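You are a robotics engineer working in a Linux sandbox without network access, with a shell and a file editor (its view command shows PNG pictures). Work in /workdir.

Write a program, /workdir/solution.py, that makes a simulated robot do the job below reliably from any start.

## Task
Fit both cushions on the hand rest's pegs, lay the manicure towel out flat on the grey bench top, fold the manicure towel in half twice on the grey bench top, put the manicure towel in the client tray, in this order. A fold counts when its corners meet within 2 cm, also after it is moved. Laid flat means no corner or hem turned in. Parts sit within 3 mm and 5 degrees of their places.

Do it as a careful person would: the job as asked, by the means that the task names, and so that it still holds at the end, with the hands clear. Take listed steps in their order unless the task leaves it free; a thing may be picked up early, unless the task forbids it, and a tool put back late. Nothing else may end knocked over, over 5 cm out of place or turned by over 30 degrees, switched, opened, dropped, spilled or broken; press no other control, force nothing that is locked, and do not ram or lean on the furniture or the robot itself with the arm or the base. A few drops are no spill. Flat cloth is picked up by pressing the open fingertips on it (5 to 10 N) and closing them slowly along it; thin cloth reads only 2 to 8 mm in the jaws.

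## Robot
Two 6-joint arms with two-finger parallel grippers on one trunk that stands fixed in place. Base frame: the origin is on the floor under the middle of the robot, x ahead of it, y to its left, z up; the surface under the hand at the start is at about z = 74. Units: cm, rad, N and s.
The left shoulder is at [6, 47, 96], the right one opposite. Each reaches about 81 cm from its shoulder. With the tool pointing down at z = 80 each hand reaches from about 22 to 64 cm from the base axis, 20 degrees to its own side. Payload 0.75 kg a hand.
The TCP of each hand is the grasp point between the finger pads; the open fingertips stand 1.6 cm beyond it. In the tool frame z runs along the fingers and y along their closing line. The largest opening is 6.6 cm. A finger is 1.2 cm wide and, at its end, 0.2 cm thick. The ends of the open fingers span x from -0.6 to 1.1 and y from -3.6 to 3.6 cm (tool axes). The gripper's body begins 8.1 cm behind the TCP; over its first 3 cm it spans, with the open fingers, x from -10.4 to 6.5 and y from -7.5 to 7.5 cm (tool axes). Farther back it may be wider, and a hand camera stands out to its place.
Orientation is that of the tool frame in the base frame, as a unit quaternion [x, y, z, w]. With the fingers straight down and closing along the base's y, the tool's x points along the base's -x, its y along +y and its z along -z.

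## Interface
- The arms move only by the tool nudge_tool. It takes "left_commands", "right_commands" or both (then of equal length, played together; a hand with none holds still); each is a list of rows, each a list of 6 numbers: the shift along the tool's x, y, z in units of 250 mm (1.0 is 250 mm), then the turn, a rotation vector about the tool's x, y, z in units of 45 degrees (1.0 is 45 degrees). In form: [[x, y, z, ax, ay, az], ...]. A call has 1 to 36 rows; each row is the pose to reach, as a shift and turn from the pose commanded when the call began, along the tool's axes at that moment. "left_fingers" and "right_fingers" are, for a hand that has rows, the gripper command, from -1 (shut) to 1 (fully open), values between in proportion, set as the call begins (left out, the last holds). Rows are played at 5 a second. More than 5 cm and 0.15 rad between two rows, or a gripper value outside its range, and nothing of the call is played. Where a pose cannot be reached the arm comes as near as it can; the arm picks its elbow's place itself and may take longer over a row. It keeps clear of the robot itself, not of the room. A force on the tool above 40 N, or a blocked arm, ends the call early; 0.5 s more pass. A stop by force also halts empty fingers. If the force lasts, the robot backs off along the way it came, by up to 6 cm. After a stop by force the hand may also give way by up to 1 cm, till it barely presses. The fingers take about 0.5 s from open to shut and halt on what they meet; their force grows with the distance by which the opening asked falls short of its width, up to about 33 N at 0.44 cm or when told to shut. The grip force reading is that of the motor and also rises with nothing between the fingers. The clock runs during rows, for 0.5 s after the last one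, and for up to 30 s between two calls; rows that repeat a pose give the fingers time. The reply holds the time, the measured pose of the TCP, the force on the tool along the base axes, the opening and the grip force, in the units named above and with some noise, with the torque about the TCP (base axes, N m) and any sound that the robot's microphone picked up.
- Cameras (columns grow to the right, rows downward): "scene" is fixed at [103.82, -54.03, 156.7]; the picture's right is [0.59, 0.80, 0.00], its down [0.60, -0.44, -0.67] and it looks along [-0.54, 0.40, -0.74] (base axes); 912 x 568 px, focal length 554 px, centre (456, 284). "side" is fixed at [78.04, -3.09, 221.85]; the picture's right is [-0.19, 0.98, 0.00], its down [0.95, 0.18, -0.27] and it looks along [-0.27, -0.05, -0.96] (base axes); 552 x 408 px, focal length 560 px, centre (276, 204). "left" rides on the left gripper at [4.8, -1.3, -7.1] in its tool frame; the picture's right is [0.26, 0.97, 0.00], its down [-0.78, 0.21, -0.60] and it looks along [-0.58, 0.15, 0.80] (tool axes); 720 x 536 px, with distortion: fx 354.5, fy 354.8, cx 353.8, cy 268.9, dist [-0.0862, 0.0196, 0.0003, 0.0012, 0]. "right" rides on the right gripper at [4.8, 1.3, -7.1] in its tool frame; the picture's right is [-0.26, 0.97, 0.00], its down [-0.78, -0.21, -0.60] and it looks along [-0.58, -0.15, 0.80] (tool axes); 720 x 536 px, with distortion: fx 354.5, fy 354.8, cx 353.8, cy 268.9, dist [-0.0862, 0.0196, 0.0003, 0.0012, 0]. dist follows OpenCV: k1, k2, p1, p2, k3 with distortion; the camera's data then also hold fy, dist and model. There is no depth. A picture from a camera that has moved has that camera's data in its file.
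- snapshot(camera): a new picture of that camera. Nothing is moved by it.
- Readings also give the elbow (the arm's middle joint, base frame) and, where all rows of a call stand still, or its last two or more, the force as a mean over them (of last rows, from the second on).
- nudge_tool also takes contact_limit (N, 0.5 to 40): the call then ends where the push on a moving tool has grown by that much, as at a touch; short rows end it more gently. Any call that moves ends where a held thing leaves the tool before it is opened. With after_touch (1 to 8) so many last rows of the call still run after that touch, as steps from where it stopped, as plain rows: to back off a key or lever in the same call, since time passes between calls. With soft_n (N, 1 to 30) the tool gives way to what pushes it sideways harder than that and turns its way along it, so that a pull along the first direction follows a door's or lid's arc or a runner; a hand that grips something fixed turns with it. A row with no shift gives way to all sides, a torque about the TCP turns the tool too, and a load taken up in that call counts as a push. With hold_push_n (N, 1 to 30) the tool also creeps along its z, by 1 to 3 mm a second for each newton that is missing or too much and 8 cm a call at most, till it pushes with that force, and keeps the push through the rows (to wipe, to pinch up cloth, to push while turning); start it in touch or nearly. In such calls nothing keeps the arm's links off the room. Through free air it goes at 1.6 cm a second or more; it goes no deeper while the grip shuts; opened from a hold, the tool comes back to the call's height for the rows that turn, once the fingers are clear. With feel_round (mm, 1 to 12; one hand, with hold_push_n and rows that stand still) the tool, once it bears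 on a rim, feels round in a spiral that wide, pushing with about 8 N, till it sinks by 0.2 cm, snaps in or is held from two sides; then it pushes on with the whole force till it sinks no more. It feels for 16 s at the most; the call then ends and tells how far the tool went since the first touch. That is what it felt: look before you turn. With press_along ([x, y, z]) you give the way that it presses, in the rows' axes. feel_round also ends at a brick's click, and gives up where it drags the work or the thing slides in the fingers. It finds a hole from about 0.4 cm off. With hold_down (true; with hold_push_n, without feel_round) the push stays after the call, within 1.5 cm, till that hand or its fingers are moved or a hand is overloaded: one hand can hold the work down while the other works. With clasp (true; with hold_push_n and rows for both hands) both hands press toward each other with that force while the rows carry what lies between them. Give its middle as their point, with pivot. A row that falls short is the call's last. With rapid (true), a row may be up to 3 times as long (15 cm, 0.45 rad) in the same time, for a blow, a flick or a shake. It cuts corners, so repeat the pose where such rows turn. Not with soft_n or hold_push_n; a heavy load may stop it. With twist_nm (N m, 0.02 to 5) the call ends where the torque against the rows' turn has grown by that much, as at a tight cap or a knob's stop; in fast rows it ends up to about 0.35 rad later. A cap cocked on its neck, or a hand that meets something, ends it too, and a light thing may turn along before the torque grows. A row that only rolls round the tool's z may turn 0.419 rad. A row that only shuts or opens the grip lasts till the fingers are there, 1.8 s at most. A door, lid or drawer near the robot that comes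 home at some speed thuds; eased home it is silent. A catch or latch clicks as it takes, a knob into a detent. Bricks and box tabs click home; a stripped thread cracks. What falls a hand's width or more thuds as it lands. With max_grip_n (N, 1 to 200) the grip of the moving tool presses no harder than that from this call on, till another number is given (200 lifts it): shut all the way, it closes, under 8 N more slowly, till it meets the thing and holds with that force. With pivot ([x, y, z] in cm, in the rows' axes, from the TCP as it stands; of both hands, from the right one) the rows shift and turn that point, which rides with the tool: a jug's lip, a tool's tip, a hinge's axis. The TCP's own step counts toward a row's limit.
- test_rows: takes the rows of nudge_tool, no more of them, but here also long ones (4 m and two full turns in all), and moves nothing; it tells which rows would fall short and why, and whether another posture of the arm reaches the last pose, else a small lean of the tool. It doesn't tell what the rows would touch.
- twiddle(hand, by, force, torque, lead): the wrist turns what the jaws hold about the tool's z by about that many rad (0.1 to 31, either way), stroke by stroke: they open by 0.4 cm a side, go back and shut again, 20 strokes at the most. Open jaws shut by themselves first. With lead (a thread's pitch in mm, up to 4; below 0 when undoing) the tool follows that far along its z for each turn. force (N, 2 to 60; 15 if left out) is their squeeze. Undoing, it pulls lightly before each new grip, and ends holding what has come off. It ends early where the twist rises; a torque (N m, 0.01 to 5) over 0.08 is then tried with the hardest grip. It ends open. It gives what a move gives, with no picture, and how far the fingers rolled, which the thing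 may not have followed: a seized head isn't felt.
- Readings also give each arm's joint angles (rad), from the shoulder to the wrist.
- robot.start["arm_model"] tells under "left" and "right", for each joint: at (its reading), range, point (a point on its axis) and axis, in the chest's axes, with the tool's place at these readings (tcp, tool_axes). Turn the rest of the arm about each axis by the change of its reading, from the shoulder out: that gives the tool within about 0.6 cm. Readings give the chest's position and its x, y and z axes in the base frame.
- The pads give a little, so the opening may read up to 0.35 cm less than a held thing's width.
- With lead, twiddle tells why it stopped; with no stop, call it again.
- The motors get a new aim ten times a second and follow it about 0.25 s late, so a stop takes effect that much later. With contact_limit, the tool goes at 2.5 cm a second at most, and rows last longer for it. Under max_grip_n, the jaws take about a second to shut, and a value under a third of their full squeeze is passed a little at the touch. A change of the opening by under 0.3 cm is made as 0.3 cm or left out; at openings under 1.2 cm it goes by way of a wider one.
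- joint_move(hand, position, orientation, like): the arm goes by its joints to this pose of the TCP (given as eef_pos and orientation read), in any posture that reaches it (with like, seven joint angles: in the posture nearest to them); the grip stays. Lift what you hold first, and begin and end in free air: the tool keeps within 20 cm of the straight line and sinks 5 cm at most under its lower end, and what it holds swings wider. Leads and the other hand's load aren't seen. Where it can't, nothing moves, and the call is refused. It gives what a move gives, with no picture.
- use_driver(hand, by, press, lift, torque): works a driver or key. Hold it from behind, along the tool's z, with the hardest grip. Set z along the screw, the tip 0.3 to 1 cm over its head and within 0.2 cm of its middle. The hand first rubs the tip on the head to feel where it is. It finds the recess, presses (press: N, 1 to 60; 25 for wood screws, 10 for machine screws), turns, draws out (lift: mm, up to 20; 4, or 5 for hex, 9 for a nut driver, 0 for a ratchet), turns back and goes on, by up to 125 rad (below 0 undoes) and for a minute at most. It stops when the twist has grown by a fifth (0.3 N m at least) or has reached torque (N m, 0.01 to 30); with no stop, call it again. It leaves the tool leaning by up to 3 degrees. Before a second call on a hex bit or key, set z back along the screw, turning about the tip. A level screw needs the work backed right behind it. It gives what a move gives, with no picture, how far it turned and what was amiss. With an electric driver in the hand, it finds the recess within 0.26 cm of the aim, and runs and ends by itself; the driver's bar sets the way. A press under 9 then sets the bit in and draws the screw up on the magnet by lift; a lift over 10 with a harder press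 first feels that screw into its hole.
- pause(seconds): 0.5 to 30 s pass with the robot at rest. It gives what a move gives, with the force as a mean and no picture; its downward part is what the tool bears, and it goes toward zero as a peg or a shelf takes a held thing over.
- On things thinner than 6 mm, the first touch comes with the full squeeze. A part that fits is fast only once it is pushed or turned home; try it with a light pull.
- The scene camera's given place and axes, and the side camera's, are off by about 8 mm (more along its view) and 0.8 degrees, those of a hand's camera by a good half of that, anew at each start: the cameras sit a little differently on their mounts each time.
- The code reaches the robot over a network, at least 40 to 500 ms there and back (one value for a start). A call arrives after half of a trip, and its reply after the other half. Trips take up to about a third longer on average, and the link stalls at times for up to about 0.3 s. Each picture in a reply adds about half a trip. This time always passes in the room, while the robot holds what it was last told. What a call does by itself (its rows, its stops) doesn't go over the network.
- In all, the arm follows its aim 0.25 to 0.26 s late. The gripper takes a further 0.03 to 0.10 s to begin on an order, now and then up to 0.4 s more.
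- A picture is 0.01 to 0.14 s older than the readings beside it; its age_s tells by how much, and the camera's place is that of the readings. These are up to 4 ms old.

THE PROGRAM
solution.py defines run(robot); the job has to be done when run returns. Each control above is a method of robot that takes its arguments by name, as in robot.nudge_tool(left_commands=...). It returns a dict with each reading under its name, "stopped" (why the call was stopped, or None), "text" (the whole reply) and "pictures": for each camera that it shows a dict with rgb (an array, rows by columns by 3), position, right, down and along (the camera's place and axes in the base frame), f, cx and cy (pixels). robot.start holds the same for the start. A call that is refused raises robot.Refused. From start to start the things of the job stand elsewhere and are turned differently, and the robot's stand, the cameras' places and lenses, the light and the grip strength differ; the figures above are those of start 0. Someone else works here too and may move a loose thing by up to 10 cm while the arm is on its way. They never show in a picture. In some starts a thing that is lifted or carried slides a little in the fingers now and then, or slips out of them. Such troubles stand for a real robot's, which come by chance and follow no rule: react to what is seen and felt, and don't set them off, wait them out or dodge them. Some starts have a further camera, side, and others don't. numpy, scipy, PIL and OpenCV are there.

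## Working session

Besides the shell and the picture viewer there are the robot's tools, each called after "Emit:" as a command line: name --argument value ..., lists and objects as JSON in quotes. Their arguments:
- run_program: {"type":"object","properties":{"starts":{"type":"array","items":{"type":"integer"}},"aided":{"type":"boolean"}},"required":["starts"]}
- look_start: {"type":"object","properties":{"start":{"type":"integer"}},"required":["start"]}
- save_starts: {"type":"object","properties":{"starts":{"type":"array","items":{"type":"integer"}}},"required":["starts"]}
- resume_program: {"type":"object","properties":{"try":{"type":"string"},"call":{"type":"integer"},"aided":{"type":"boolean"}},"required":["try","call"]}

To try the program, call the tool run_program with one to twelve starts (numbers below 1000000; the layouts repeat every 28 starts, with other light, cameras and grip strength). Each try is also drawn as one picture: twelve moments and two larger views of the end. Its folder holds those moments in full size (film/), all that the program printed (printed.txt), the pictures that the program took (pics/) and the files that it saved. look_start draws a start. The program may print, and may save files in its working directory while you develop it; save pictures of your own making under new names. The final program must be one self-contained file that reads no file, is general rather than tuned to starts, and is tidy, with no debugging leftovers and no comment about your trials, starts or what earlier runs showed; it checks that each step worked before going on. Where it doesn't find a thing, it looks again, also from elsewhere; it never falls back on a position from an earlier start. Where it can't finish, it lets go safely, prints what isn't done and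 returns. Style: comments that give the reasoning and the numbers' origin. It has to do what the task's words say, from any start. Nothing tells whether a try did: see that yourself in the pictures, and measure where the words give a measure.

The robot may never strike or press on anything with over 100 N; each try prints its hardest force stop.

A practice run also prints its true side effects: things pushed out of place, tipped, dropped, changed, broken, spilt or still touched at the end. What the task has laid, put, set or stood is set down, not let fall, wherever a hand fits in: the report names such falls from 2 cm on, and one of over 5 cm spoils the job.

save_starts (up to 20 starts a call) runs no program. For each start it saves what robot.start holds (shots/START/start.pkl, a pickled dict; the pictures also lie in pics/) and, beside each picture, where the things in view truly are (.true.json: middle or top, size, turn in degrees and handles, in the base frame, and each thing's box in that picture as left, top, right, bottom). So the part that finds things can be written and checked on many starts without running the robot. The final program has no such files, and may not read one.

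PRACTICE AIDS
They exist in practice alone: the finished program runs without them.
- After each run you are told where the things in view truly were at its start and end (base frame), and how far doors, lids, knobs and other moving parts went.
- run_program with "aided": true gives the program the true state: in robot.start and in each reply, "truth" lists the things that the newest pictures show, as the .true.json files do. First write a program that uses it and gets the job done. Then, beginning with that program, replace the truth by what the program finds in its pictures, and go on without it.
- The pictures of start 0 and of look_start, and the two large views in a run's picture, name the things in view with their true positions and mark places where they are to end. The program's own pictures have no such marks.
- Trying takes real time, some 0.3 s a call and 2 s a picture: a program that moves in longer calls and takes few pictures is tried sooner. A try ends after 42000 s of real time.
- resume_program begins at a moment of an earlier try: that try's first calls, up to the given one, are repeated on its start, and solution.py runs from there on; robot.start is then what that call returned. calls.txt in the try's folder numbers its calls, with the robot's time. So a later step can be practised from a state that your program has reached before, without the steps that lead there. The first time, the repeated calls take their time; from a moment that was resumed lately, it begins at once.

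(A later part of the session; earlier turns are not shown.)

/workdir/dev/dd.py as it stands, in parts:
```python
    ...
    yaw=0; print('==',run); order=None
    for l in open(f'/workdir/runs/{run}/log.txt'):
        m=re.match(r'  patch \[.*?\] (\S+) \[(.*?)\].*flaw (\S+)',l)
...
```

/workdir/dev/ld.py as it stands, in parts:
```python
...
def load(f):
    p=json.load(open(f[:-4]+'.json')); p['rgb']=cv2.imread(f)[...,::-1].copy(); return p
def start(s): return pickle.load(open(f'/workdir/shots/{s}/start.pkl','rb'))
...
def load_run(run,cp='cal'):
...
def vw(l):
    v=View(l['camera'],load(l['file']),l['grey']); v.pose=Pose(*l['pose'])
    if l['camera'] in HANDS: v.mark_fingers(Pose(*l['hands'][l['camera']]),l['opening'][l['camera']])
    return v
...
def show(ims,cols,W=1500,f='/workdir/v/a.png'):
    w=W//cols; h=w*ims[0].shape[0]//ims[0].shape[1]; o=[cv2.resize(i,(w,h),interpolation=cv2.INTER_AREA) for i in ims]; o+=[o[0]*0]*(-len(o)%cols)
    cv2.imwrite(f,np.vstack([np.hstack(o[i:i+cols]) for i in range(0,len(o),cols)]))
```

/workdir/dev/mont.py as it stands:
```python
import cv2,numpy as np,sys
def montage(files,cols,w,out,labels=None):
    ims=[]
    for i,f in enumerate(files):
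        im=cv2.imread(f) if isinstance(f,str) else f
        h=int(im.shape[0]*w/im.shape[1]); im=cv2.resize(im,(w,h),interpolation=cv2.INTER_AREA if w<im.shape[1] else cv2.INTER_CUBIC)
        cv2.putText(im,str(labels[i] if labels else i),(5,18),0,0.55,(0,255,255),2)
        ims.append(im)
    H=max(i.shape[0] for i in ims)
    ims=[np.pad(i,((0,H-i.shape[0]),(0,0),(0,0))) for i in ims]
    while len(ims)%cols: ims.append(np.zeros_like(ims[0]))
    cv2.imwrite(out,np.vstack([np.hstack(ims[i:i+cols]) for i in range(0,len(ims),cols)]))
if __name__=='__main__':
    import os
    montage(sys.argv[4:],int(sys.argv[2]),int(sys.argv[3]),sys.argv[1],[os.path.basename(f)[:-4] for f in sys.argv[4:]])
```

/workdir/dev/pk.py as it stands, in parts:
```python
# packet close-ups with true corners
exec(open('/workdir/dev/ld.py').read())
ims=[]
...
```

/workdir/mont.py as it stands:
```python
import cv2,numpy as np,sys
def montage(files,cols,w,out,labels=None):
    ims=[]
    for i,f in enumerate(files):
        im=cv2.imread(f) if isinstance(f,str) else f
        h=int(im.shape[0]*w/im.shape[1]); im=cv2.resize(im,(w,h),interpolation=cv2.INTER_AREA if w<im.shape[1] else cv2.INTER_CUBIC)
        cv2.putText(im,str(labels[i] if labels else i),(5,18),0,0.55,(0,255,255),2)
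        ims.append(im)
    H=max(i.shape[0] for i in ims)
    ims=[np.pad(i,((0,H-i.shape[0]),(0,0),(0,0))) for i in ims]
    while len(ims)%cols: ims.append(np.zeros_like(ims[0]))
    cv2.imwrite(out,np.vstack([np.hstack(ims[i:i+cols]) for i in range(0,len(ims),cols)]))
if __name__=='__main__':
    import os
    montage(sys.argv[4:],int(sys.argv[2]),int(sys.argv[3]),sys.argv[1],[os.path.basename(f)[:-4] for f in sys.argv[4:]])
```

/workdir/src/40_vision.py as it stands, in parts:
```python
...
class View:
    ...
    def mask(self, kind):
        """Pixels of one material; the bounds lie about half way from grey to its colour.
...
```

```bash
cd /workdir && for r in 14 7 1 43 47; do echo "=== $r"; sed -n '/checkpoint strip/,$p' runs/080_start$r/log.txt | grep "^  press\|^  hover\|^  shut\|rocked" | head -11 | cut -c1-100; done
```

```text
=== 14
  press left [ 0.1  -0.15  0.85] level 0.8 roll 0.6 head -180 lean 30
  press right [0.08 0.11 1.04] level 0.2 roll 0.3 head -0 lean 20
  hover 0.39
  shut ('left', 'right') [0.29, 0.41]
  press left [ 0.06 -0.03  0.84] level 0.7 roll 0.7 head -183 lean 30
  press right [-0.    0.05  1.04] level 0.3 roll 0.0 head -3 lean 20
  hover 0.66
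  shut ('left', 'right') [0.38, 0.3]
  press left [-0.01  0.05  0.88] level 0.5 roll 0.2 head -183 lean 30
  press right [0.   0.1  1.05] level 0.1 roll 0.4 head -3 lean 20
  hover 0.75
=== 7
  press left [-0.05 -0.15  0.36] level 0.4 roll 0.3 head -181 lean 5
  press right [-0.06 -0.01  0.51] level 0.7 roll 0.4 head -1 lean 5
  hover 0.39
  shut ('left', 'right') [0.3, 0.33]
  press left [ 0.07 -0.07  0.43] level 0.3 roll 0.3 head -182 lean 10
  press right [-0.06  0.    0.51] level 0.4 roll 0.1 head -2 lean 0
  hover 0.45
  shut ('left', 'right') [0.85, 0.55]
  press right [0.09 0.33 0.27] level 0.3 roll -0.0 head 40 lean 0
  shut ['right'] [0.3]
=== 1
  press left [ 0.06 -0.05  0.28] level 0.5 roll 0.6 head -179 lean 0
  press right [0.02 0.06 0.58] level 0.6 roll 0.7 head 1 lean 10
  hover 0.35
  shut ('left', 'right') [0.4, 0.66]
  press left [ 0.03 -0.02  0.28] level 0.4 roll 0.1 head -179 lean 0
  press right [0.02 0.04 0.54] level 0.7 roll 0.8 head 1 lean 10
  hover 0.53
  shut ('left', 'right') [0.26, 0.46]
  press left [-0.    0.09  0.28] level 0.5 roll 0.8 head -182 lean 0
  press right [0.   0.02 0.57] level 0.6 roll 0.6 head -2 lean 10
  hover 0.47
=== 43
  press left [ 0.05 -0.02  0.51] level 0.4 roll 0.2 head -177 lean 15
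  press right [ 0.08 -0.05  0.56] level 0.4 roll 0.3 head 3 lean 5
  hover 0.34
  shut ('left', 'right') [0.34, 0.24]
  press left [-0.01 -0.1   0.47] level 0.1 roll -0.0 head -183 lean 10
  press right [-0.02 -0.    0.52] level 0.7 roll 0.5 head -3 lean 0
  hover 0.56
  shut ('left', 'right') [0.24, 1.09]
  press left [ 0.08 -0.01  0.47] level 0.1 roll -0.1 head -187 lean 10
  press right [ 0.   -0.03  0.52] level 0.8 roll 0.6 head -7 lean 0
  hover 0.58
=== 47
  press left [-0.08  0.09  0.59] level 0.3 roll 0.4 head -179 lean 10
  press right [ 0.03 -0.05  0.52] level -0.2 roll -0.2 head 1 lean 0
  hover 0.43
  shut ('left', 'right') [0.36, 0.86]
  press left [-0.03 -0.07  0.59] level 0.5 roll 0.4 head -181 lean 10
  press right [0.04 0.01 0.52] level 0.2 roll 0.4 head -1 lean 0
  hover 0.45
  shut ('left', 'right') [0.36, 0.86]
  press left [-0.02 -0.09  0.51] level 0.7 roll 0.7 head -186 lean 5
  press right [-0.02  0.06  0.53] level 0.3 roll 0.4 head -6 lean 5
  hover 0.52
```

```bash
cd /workdir && cat > dev/cr.py <<'E'
# crops round the towel: RUN:call:camera ...
exec(open('/workdir/dev/ld.py').read())
ims=[]; C={}
for a in sys.argv[2:]:
    run,n,cam=a.split(':')[:3]
    if run not in C: C[run]=load_run('/workdir/runs/'+run,'cush')[1]
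    l=[l for l in C[run] if l['camera']==cam and l['n']<=int(n)][-1]
    v=vw(l); im=cv2.imread(l['file'])
    n_,lab,st,_=cv2.connectedComponentsWithStats(v.mask('towel')); big=st[1:][st[1:,4]>0.15*st[1:,4].max()]
    x,y=big[:,0].min(),big[:,1].min(); w=(big[:,0]+big[:,2]).max()-x; h=(big[:,1]+big[:,3]).max()-y; w2=int(max(w,h*4/3)*1.08+10)
    im=cv2.getRectSubPix(im,(w2,w2*3//4),(float(x+w/2),float(y+h/2)))
    im=cv2.resize(np.clip(im*1.25,0,255).astype(np.uint8),(840,630),interpolation=cv2.INTER_CUBIC); cv2.putText(im,a,(4,26),0,.9,(0,255,255),2); ims.append(im)
show(ims,int(sys.argv[1]),1800)
E
python3 dev/cr.py 3 080_start31:335:left 080_start1:350:left 080_start7:305:left 080_start43:303:right 080_start14:284:left 080_start14:284:right 080_start47:314:left 080_start47:232:right 080_start31:288:left; python3 -c "
import pickle;s=pickle.load(open('/workdir/shots/0/start.pkl','rb'));print(s['arm_model']['left']['range'])"
```

```text
[[-3.05433, 3.05433], [-1.81514, 1.22173], [0.0, 0.0], [0.03491, 3.10669], [-3.05433, 3.05433], [-1.8326, 2.19911], [-3.05433, 3.05433]]
```

View /workdir/v/a.png

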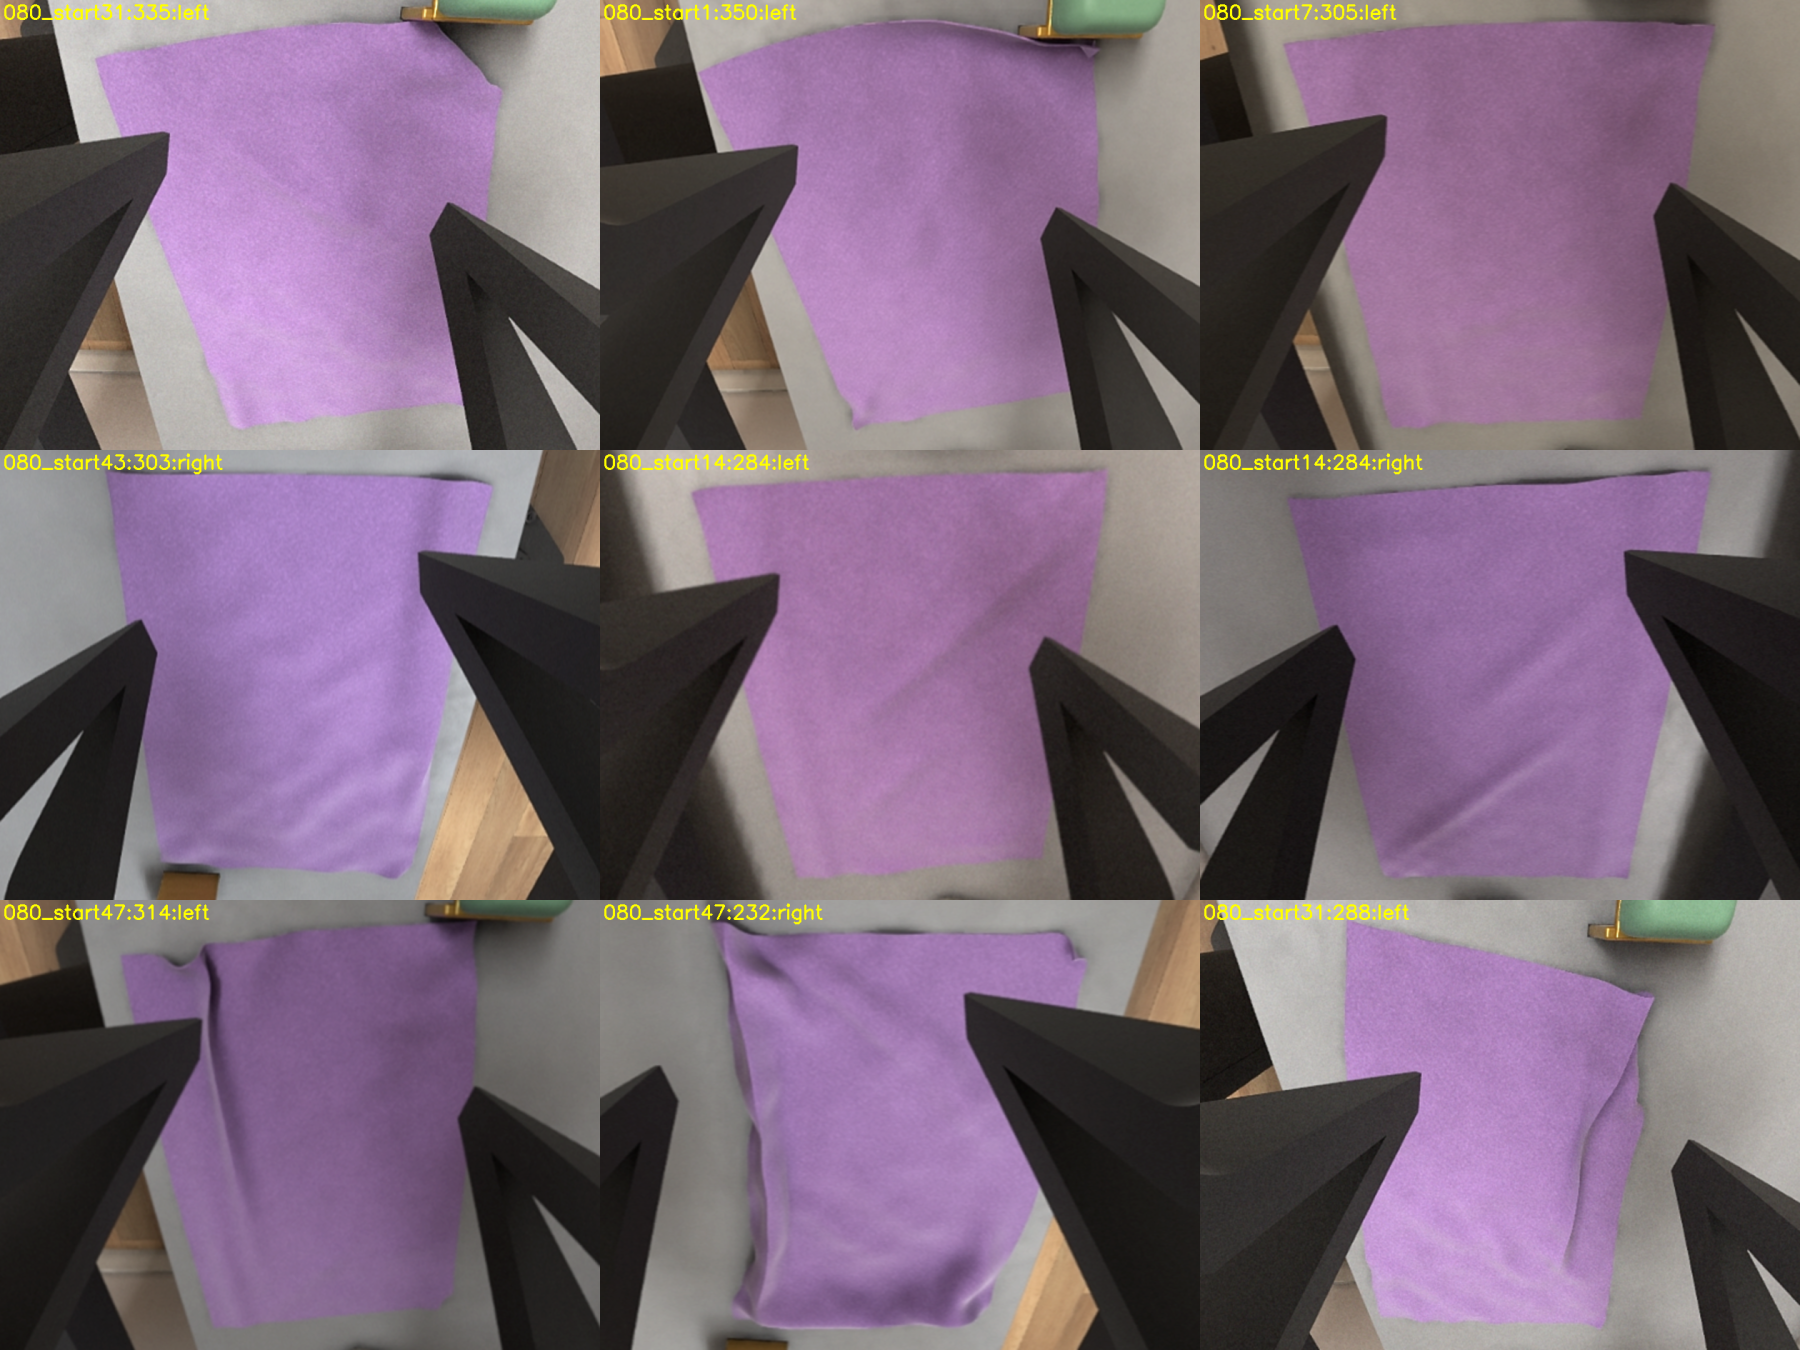

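```bash
cd /workdir; ls; ls src dev; wc -l src/*
```

```text
__pycache__
b.sh
crop.sh
dev
l.sh
last.sh
m.sh
mont.py
old
p.sh
pics
r.sh
runs
shots
show_truth.py
solution.py
src
start0
v
z.sh
dev:
_blob.py
a1.py
a2.py
a3.py
a4.py
a5.py
a6.py
a7.py
a8.py
b1.py
b2.py
b3.py
c1.py
c2.py
c3.py
c4.py
c5.py
c6.py
c7.py
col.py
cr.py
cur
dd.py
e1.py
e2.py
e3.py
e4.py
err1.pkl
err1.py
err2.py
f.py
fing.py
fing2.py
fitrest0.py
g1.py
h.py
kin.py
ld.py
lib0.py
mock.py
mock2.py
mont.py
o1.py
o2.py
o3.py
o4.py
o5.py
ov.py
p.py
p1.py
p2.py
pk.py
q1.py
q2.py
q3.py
q4.py
rest.py
sq.py
t1.py
t10.py
t11.py
t12.py
t13.py
t14.py
t15.py
t16.py
t17.py
t18.py
t19.py
t2.py
t20.py
t21.py
t22.py
t23.py
t24.py
t3.py
t4.py
t5.py
t6.py
t7.py
t7a.py
t8.py
t9.py
t_spot.py
top.py
vis0.py
vis1.py
x.py
y.py
z.py

src:
10_head.py
20_geometry.py
30_arm.py
40_vision.py
50_rig.py
60_survey.py
70_cushions.py
75_room.py
80_cloth.py
82_sight.py
85_spread.py
87_fold.py
88_tray.py
90_run.py
    32 src/10_head.py
   148 src/20_geometry.py
    86 src/30_arm.py
   185 src/40_vision.py
   253 src/50_rig.py
   157 src/60_survey.py
   258 src/70_cushions.py
   205 src/75_room.py
   226 src/80_cloth.py
   172 src/82_sight.py
   355 src/85_spread.py
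   160 src/87_fold.py
    61 src/88_tray.py
    53 src/90_run.py
  2351 total
```

```bash
cd /workdir; cat src/87_fold.py
```

```text
# ---------------------------------------------------------------- folding
#
# Both hands pinch the line of a fold at its ends and lift it, so that the halves hang side by
# side with their hems level; then the doubled cloth is laid down like a single sheet.

STRIP_HALF = np.array([6.9, TOWEL_LONG / 2])    # a fold's bend takes up about 4 mm
PACKET_HALF = np.array([6.8, 9.8])
# Laying a fold down, and what is done with it later, moves its upper half against the lower
# one by about 1 cm; the pinches lie off the middle by half of that.
FIRST_BIAS, SECOND_BIAS = 0.55, 0.42
RAIL = grid([-3, 3], [-7.5, 7.5], [-8.1])  # the widest part of a gripper, which carries its fingers
TWO_LAYERS = (0.305, 0.65)   # the jaws on a pinch of both layers; one reads less, a jam more


def fold_stations(rig, pinches, yaw, width):
    """A function for both hands' poses round a middle, the pinched line lying across `yaw`.

    Each tool may tip about that line, which does not change its pinch: by `tilt`, or as
    near to that as the arm reaches with the gripper's body clear of the bench.
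    """
    def station(xy, height, yaw=yaw, tilt=0, to_line=about_z(-yaw)):
        poses = {}
        for hand, pose in pinches.items():
            arm = rig.arms[hand]
            point = at_height(xy + side(hand) * width / 2 * direction(yaw + np.pi / 2), height)
            options = [tip_pose(point, about_z(yaw) @ about_y(-angle) @ to_line @ pose.R)
                       for angle in np.radians(sorted(range(-66, 67, 3), key=lambda a: abs(a - tilt)))]
            options = [p for p in options if p.apply(RAIL)[:, 2].min() > BENCH_Z + 1]
            poses[hand] = next((p for p in options if arm.ease(p) > 0.3), max(options, key=arm.ease))
        return poses
    return station


def lift_fold(rig, pinches, yaw, height, pull):
    """Lift the pinched line and pull it taut; the function for its stations."""
    middle = (rig.tips("left") + rig.tips("right"))[:2] / 2
    width = norm(pinches["left"].apply(TIP) - pinches["right"].apply(TIP))
    loose = fold_stations(rig, pinches, yaw, width)
    carry(rig, [loose(middle, 4), loose(middle, height - 1)], 1.5)
    carry(rig, [fold_stations(rig, pinches, yaw, width + pull)(middle, height)], 0.5)
    rig.hold(HANDS, 3)
    tw(rig, "  hanging")  # DEBUG
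    check_hold(rig, HANDS)
    return fold_stations(rig, pinches, yaw, span(rig))


def strip_pinches(place, lean):
    """The poses that pinch a strip across its middle: left at the fold, right at the hems.

    The hands stand back to back, 10 degrees apart so that their cameras clear each other.
    """
    spots = {hand: at_height(placed(place, np.array([-side(hand) * (STRIP_HALF[0] - 1.35), SECOND_BIAS])), 0)
             for hand in HANDS}
    return {"left": tip_pose(spots["left"], tool_axes(place[2] + np.pi, -lean - np.radians(10))),
            "right": tip_pose(spots["right"], tool_axes(place[2], lean))}


def best_strip_pinches(rig, place):
    """The poses for pinching a strip that are the easiest and most upright, and their score."""
    options = ((lean, strip_pinches(place, lean)) for lean in np.radians([-5, 0, -10, 5, 10, 15, 20]))
    return max(((min(0.5, *(rig.arms[hand].ease(poses[hand]) for hand in HANDS)) - 0.8 * max(lean, 0), poses)
                for lean, poses in options), key=lambda option: option[0])


def place_for_strip(rig, room):
    """Where the strip is best pinched.  That leaves little choice: a gripper has to fit in
    between it and the robot, and both hands have to reach its middle nearly upright.
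    """
    middles = grid(np.arange(max(room.edge + 0.8, 29), max(room.edge + 2, 36), 0.4) + STRIP_HALF[0],
                   np.arange(room.sheet[1], -2, 0.6))
    middles = middles[(middles + STRIP_HALF + [1.3, 0.8] < room.rest).any(1)]
    middle = max(middles, key=lambda xy: best_strip_pinches(rig, np.r_[xy, 0])[0] - 0.01 * xy[1])
    log("  strip at", middle - [STRIP_HALF[0], 0], "ease %.2f" % best_strip_pinches(rig, np.r_[middle, 0])[0], "lean %.0f" % np.degrees(np.arcsin(best_strip_pinches(rig, np.r_[middle, 0])[1]["right"].R[0, 2])))  # DEBUG
    return np.r_[middle, 0]


def first_fold(rig, room, sheet, edges):
    """Fold the flat towel along its length; the strip, its fold toward the robot."""
    place = place_for_strip(rig, room)
    for _ in range(3):
        pinches = pinch_sheet(rig, {hand: refit_patch(sheet, edges[hand]) for hand in HANDS}, FIRST_BIAS)
        if holds(rig, HANDS):
            break
        unpinch(rig, HANDS, EDGE_OPENING)
        sheet, edges, curls = survey_sheet(rig, sheet.place)
        if curls != []:
            raise Failed("a missed pinch has rumpled the towel")
    else:
        raise Failed("the fingers do not get hold of the flat towel")
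    station = lift_fold(rig, pinches, sheet.place[2], 18, pull=1.2)
    end = np.array([place[0] - STRIP_HALF[0] + 1.2, room.sheet[1]])
    lay(rig, lambda distance, height: station(end + [distance, 0], height, 0), 12.2, ramp=10)
    if place[1] > end[1] + 0.3:     # there it has to be drawn, as the rest is in the way of the lay
        carry(rig, [station(np.array([end[0], place[1]]), 0.8, 0)], 1.2)
    release(rig, HANDS)
    return survey_strip(rig, place)


def survey_strip(rig, place):
    strip = survey_patch(rig, place, STRIP_HALF, 25, 0.3)[0]
    tw(rig, "strip")  # DEBUG
    # Hems that miss each other by 2 cm make the strip 1 cm wider.
    if abs(strip.half[0] - STRIP_HALF[0]) > 0.5 or abs(strip.half[1] - STRIP_HALF[1]) > 0.7 or strip.flaw > 1.5:
        raise Failed("the first fold's corners do not meet")
    return strip


def pinch_strip(rig, strip, opening):
    """Pinch both layers of the strip across its middle."""
    ease, pinches = best_strip_pinches(rig, strip.place)
    log("  ease %.2f" % ease, [rig.arms[h].ease(pinches[h]) for h in HANDS])  # DEBUG
    # The left hand goes first: where both lean toward the robot, it stands under the right one.
    rig.travel({"left": pinches["left"].shifted(4 * UP), "right": pinches["right"].shifted([0, -16, 10])},
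               grips={hand: opening for hand in HANDS}, max_grip_n=33)
    press(rig, "left", pinches["left"])
    rig.move("right", pinches["right"].shifted([0.7, 0, 4]))
    press(rig, "right", pinches["right"])
    # Closed half way, the fingers push up both layers in a hump.  Closing on along the bench
    # would squeeze the lower one out again, so the right hand first rises by a few mm.
    rig.hold(HANDS, 4, {hand: 2.0 for hand in HANDS}, max_grip_n=12)
    hover(rig, "right", 0.45)
    shut(rig, HANDS)


def second_fold(rig, strip):
    """Fold the strip across its length; the packet, its last fold to the right."""
    for opening in (5.3, 6.0, 4.8, 6.6):
        pinch_strip(rig, strip, opening)
        tw(rig, "  pinched")  # DEBUG
        left, right = (rig.arms[hand].opening for hand in HANDS)
        if min(left, right) > TWO_LAYERS[0] and right < TWO_LAYERS[1]:
            break
        unpinch(rig, HANDS, opening)
        part_hands(rig)
        strip = survey_strip(rig, strip.place)
    else:
        raise Failed("the fingers do not get hold of both layers")
    upright = strip_pinches(strip.place, np.radians(-3))
    station = lift_fold(rig, upright, strip.place[2] + np.pi / 2, 24, pull=0.5)
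    end = strip.place[:2] - [0, 10.5]
    lay(rig, lambda distance, height: station(end + [0, distance], height, np.pi / 2, tilt=38),
        18.25, ramp=11, over=0.3, end=1.0)
    release(rig, HANDS)
    part_hands(rig)
    rig.park(["left"])
    return survey_packet(rig, np.r_[end + [0, PACKET_HALF[1] - 1], 0], 0.5)


def survey_packet(rig, place, height):
    """The twice folded towel, if its layers lie on each other."""
    outward = bearing(rig, "right", place)
    heading = outward + wrap(place[2] - outward, np.pi)
    view = look_down(rig, {"right": (place[:2] - 2 * direction(heading), heading)}, 42)["right"]
    packet = fit_patch(towel_edge(view, height), place, PACKET_HALF)
    tw(rig, "packet")  # DEBUG
    if np.abs(packet.half - PACKET_HALF).max() > 0.7 or packet.flaw > 2.0:
        raise Failed("the folded towel's corners do not meet")
    return packet
```

```bash
cd /workdir; cat src/80_cloth.py
```

```text
# ---------------------------------------------------------------- handling cloth

PRESS = 8.0             # N on the open fingertips; the task gives 5 to 10
CLOTH_IN_JAWS = 0.08    # shut on nothing the jaws read about 0, on a pinch of one layer 0.15 to 0.25


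def reach_pose(rig, hand, point, wanted=None, at=TIP):
    """The tool's point `at` put at a place, as near to the wanted turn as the arm holds with ease.

    Where the arm needs more reach, the tool leans away from its shoulder.
    """
    arm, outward = rig.arms[hand], bearing(rig, hand, point)
    wanted = tool_axes(outward) if wanted is None else wanted
    turns = [about_z(outward) @ about_y(-tilt) @ about_z(-outward) @ wanted
             for tilt in np.radians(np.arange(0, 90, 3))]
    poses = [Pose(point - axes @ at, axes) for axes in turns]
    return next((pose for pose in poses if arm.ease(pose) > 0.6), max(poses, key=arm.ease))


def level_pose(rig, hand, xy, heading, opening, lean=0.0, period=2 * np.pi, stiffness=1.5):
    """Fingertips on the bench with the closing line level, as near as may be to a heading and lean.

    With a period of pi the opposite heading does as well.
    """
    arm, outward = rig.arms[hand], bearing(rig, hand, xy)
    best = (-np.inf, None)
    for turn in wrap(heading - outward + np.radians(np.arange(0, 360, 5))):
        off = abs(wrap(outward + turn - heading, period))
        for slant in np.radians(np.arange(-20, 46, 5)):     # at 57 the body would touch
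            score = -stiffness * off - abs(slant - lean) - 0.1 * abs(turn)
            if score < best[0]:
                continue
            pose = tip_pose(at_height(xy, 0), tool_axes(outward + turn, slant))
            ease = min(arm.ease(pose), arm.ease(pose.shifted(4 * UP)))
            score -= 2 * max(0.6 - ease, 0) + 9 * (ease < 0)
            if score > best[0]:
                score -= 1.5 * max(0.7 - clearance(pose, opening, [rest_obstacle(rig)]), 0)
                best = max(best, (score, pose), key=lambda option: option[0])
    if arm.ease(best[1]) < 0 or clearance(best[1], opening, [rest_obstacle(rig)]) < -0.5:
        raise Failed("the towel is out of reach")
    return best[1]


def bear(rig, hand, point, roll=0.0, force=PRESS, rows=2):
    """Push the fingertips down at a point and roll them about it; the roll and height reached."""
    axes, out = rig.pose(hand).R, unit(point - rig.arms[hand].shoulder)
    # The arm is softest about its shoulder: pushed that way round, the fingers do not slide.
    way = unit(np.cross(np.cross(UP, out), out))
    shift = (point - rig.tips(hand)) * [1, 1, 0]
    turn = roll * unit(np.cross(axes[:, 1], UP))
    row = np.r_[shift @ axes / 25, turn @ axes / (np.pi / 4)].tolist()
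    rig.send({hand + "_commands": [row] * rows}, None,
             {"hold_push_n": force, "press_along": (way @ axes).tolist(), "pivot": TIP.tolist()})
    return np.arcsin(rig.pose(hand).R[2, 1]), rig.tips(hand)[2]


def rock(rig, hand, point, roll):
    """The roll at which both fingertips touch, and the one at which the hand is left.

    Rocked to either side, the hand rises by that side's fingertip; the two heights tell.
    """
    first_roll, first_height = bear(rig, hand, point, 0.035 - roll)
    roll, height = bear(rig, hand, point, -0.04 - first_roll)
    level = (first_roll + roll) / 2 + (height - first_height) / (rig.arms[hand].opening + 0.7)
    return np.clip(level, -0.04, 0.035), roll


def press(rig, hand, pose, within=0.12):
    """Come down on the cloth where a pose puts the open fingertips, and bear on both alike."""
    point = pose.apply(TIP)
    rig.settle(hand, pose.shifted(1.6 * UP), within)
    rig.move(hand, pose.shifted(0.4 * UP), speed=0.4)
    level, roll = rock(rig, hand, point, bear(rig, hand, point, rows=6)[0])
    if abs(level) > 0.02:   # more than the calibration mostly leaves: the hand may have slid
        again, roll = rock(rig, hand, point, roll)
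        log("  rocked %.1f %.1f" % tuple(np.degrees([level, again])))  # DEBUG
        level = min(level, again, key=abs)
    for _ in range(4):
        if abs(level - roll) < within / 24:
            break
        roll, _ = bear(rig, hand, point, level - roll)
    log("  press", hand, rig.tips(hand) - point, "level %.1f roll %.1f" % tuple(np.degrees([level, roll])), "head %.0f lean %.0f" % (np.degrees(angle_of(pose.R[:, 1])) - 90, np.degrees(np.arccos(-pose.R[2, 2]))))  # DEBUG


def relieve(rig, hand):
    """Take back the push on the bench."""
    bear(rig, hand, rig.tips(hand), force=1, rows=7)


def hover(rig, hand, gap):
    """From bearing on the cloth to a small gap over it; the shoulder's friction takes some tries."""
    raised = rig.pose(hand).shifted(gap * UP)
    relieve(rig, hand)
    for _ in range(7):
        if rig.pose(hand).p[2] > raised.p[2] - 0.12:
            break
        rig.move(hand, raised, speed=0.5)
    log("  hover %.2f" % (rig.pose(hand).p[2] - raised.p[2] + gap))  # DEBUG


def shut(rig, hands):
    """Close slowly along the cloth, which rises between the fingers, then squeeze."""
    rig.hold(hands, 5, {hand: 0 for hand in hands}, max_grip_n=12)
    rig.hold(hands, 1, {hand: 0 for hand in hands}, max_grip_n=33)
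    log("  shut", hands, [rig.arms[hand].opening for hand in hands])  # DEBUG


def holds(rig, hands):
    return all(rig.arms[hand].opening > CLOTH_IN_JAWS for hand in hands)


def check_hold(rig, hands):
    if not holds(rig, hands):
        raise Failed("the towel has slipped out of the fingers")


def pinch(rig, hand, xy, heading, opening, **options):
    """Pinch the cloth at a place, in a ridge along a heading; whether the jaws hold it."""
    pose = level_pose(rig, hand, xy, heading, opening, **options)
    rig.rise([hand], 10)
    rig.travel({hand: pose.shifted(5 * UP - 6 * pose.R[:, 2])}, grips={hand: opening}, max_grip_n=33)
    press(rig, hand, pose, within=0.3)
    shut(rig, [hand])
    relieve(rig, hand)
    return holds(rig, [hand])


def unpinch(rig, hands, opening, stroke=0.0):
    """Undo pinches the way they were made: the fingers open on the bench and spread the ridge.

    Meanwhile they may stroke toward the robot, still pressing.
    """
    for hand in hands:
        bear(rig, hand, rig.tips(hand), force=5, rows=6)
    shifts = np.outer(np.minimum(np.arange(1, 8) / 6, 1), [-stroke, 0, 0])
    rig.send({hand + "_commands": np.c_[shifts @ rig.pose(hand).R / 25, 0 * shifts].tolist()
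              for hand in hands}, {hand: opening for hand in hands}, {})
    rig.follow({hand: [rig.pose(hand).shifted(4 * UP)] for hand in hands}, speed=1.0)


def release(rig, hands):
    """Open only a little, since the fingers would take the cloth along, and draw them out."""
    rig.hold(hands, 3, {hand: 2.5 for hand in hands})
    rig.follow({hand: [rig.pose(hand).shifted(-4 * rig.pose(hand).R[:, 2])] for hand in hands}, speed=1.5)


def carry(rig, stations, speed):
    """Both hands in step through stations, each a pose for either hand."""
    rig.follow({hand: [station[hand] for station in stations] for hand in HANDS}, speed=speed)


def span(rig):
    return norm(rig.tips("left") - rig.tips("right"))


def stretch(rig):
    """Draw the hands apart until the cloth between them holds them back, then ease it again.

    The arms give way by about 1 cm for 5 N, and that shows in their readings.
    """
    def part(by):
        way = unit(rig.tips("left") - rig.tips("right"))
        carry(rig, [{hand: rig.pose(hand).shifted(side(hand) * by / 2 * way) for hand in HANDS}], 0.5)
    missing = 0.0
    for _ in range(10):
        wanted = span(rig) + 1.8
        part(1.8)
        check_hold(rig, HANDS)
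        missing = max(missing + wanted - span(rig) - 0.15, 0)   # friction takes a little each time
        log("  stretch %.2f %.2f" % (span(rig), missing), rig.arms["left"].force, rig.arms["right"].force, [rig.arms[h].opening for h in HANDS])  # DEBUG
        if missing > 0.7 or span(rig) > 41.5:   # along its diagonal the weave would go on giving
            break
    part(-missing)
    log("  eased %.2f" % span(rig))  # DEBUG


def shake(rig):
    """Two quick swings, which throw open what has only caught on other cloth."""
    rig.play({hand: [rig.pose(hand).shifted([swing, 0, 0]) for swing in [3, 3, -3, -3] * 2 + [0] * 3]
              for hand in HANDS}, rapid=True)


def lay(rig, station, length, ramp, speed=2.5, over=1.0, end=0.6):
    """Lay down cloth that hangs by `length` from both hands, hem first.

    station(distance, height) gives the hands' poses that far before their end.  The hem
    touches during a shallow ramp and is drawn along, so that it cannot turn under.  Then the
    hands come down as fast as they advance, and the cloth unrolls without sliding.
    """
    knee = length - 2.5
    carry(rig, [station(knee + ramp, length + 5)], 2)
    rig.hold(HANDS, 3)
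    check_hold(rig, HANDS)
    carry(rig, [station(knee + ramp, length + over)], 1)
    tw(rig, "  lay start")  # DEBUG
    carry(rig, [station(knee + ramp / 2, (length + over + knee) / 2), station(knee, knee),
                station((knee + 1) / 2, (knee + 1.5) / 2), station(1, 1.5)], speed)
    carry(rig, [station(0, end)], 1)
    tw(rig, "  laid")  # DEBUG
    check_hold(rig, HANDS)


def part_hands(rig):
    """Up and apart, from where the hands stand back to back."""
    rig.follow({hand: [rig.pose(hand).shifted([0, 9 * side(hand), 9])] for hand in HANDS}, speed=2)


def let_go(rig, room):
    """Set down whatever cloth is held, and clear the bench of both hands."""
    keeper = [hand for hand in HANDS if CLOTH_IN_JAWS < rig.arms[hand].opening < 2
              and rig.tips(hand)[2] > BENCH_Z + 3][:1]
    free = [hand for hand in HANDS if hand not in keeper]
    rig.hold(free, 3, {hand: max(rig.arms[hand].opening, 3.0) for hand in free})
    if span(rig) < 25:
        rig.rise(HANDS, 5)
        part_hands(rig)
    rig.park(free)
    for hand in keeper:
        spot = (room.lane, -2)
        rig.rise([hand], 12)
        rig.travel({hand: reach_pose(rig, hand, at_height(spot, 12))})
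        rig.move(hand, reach_pose(rig, hand, at_height(spot, 1.5)), speed=1.5)
        release(rig, [hand])
        rig.park([hand])
```

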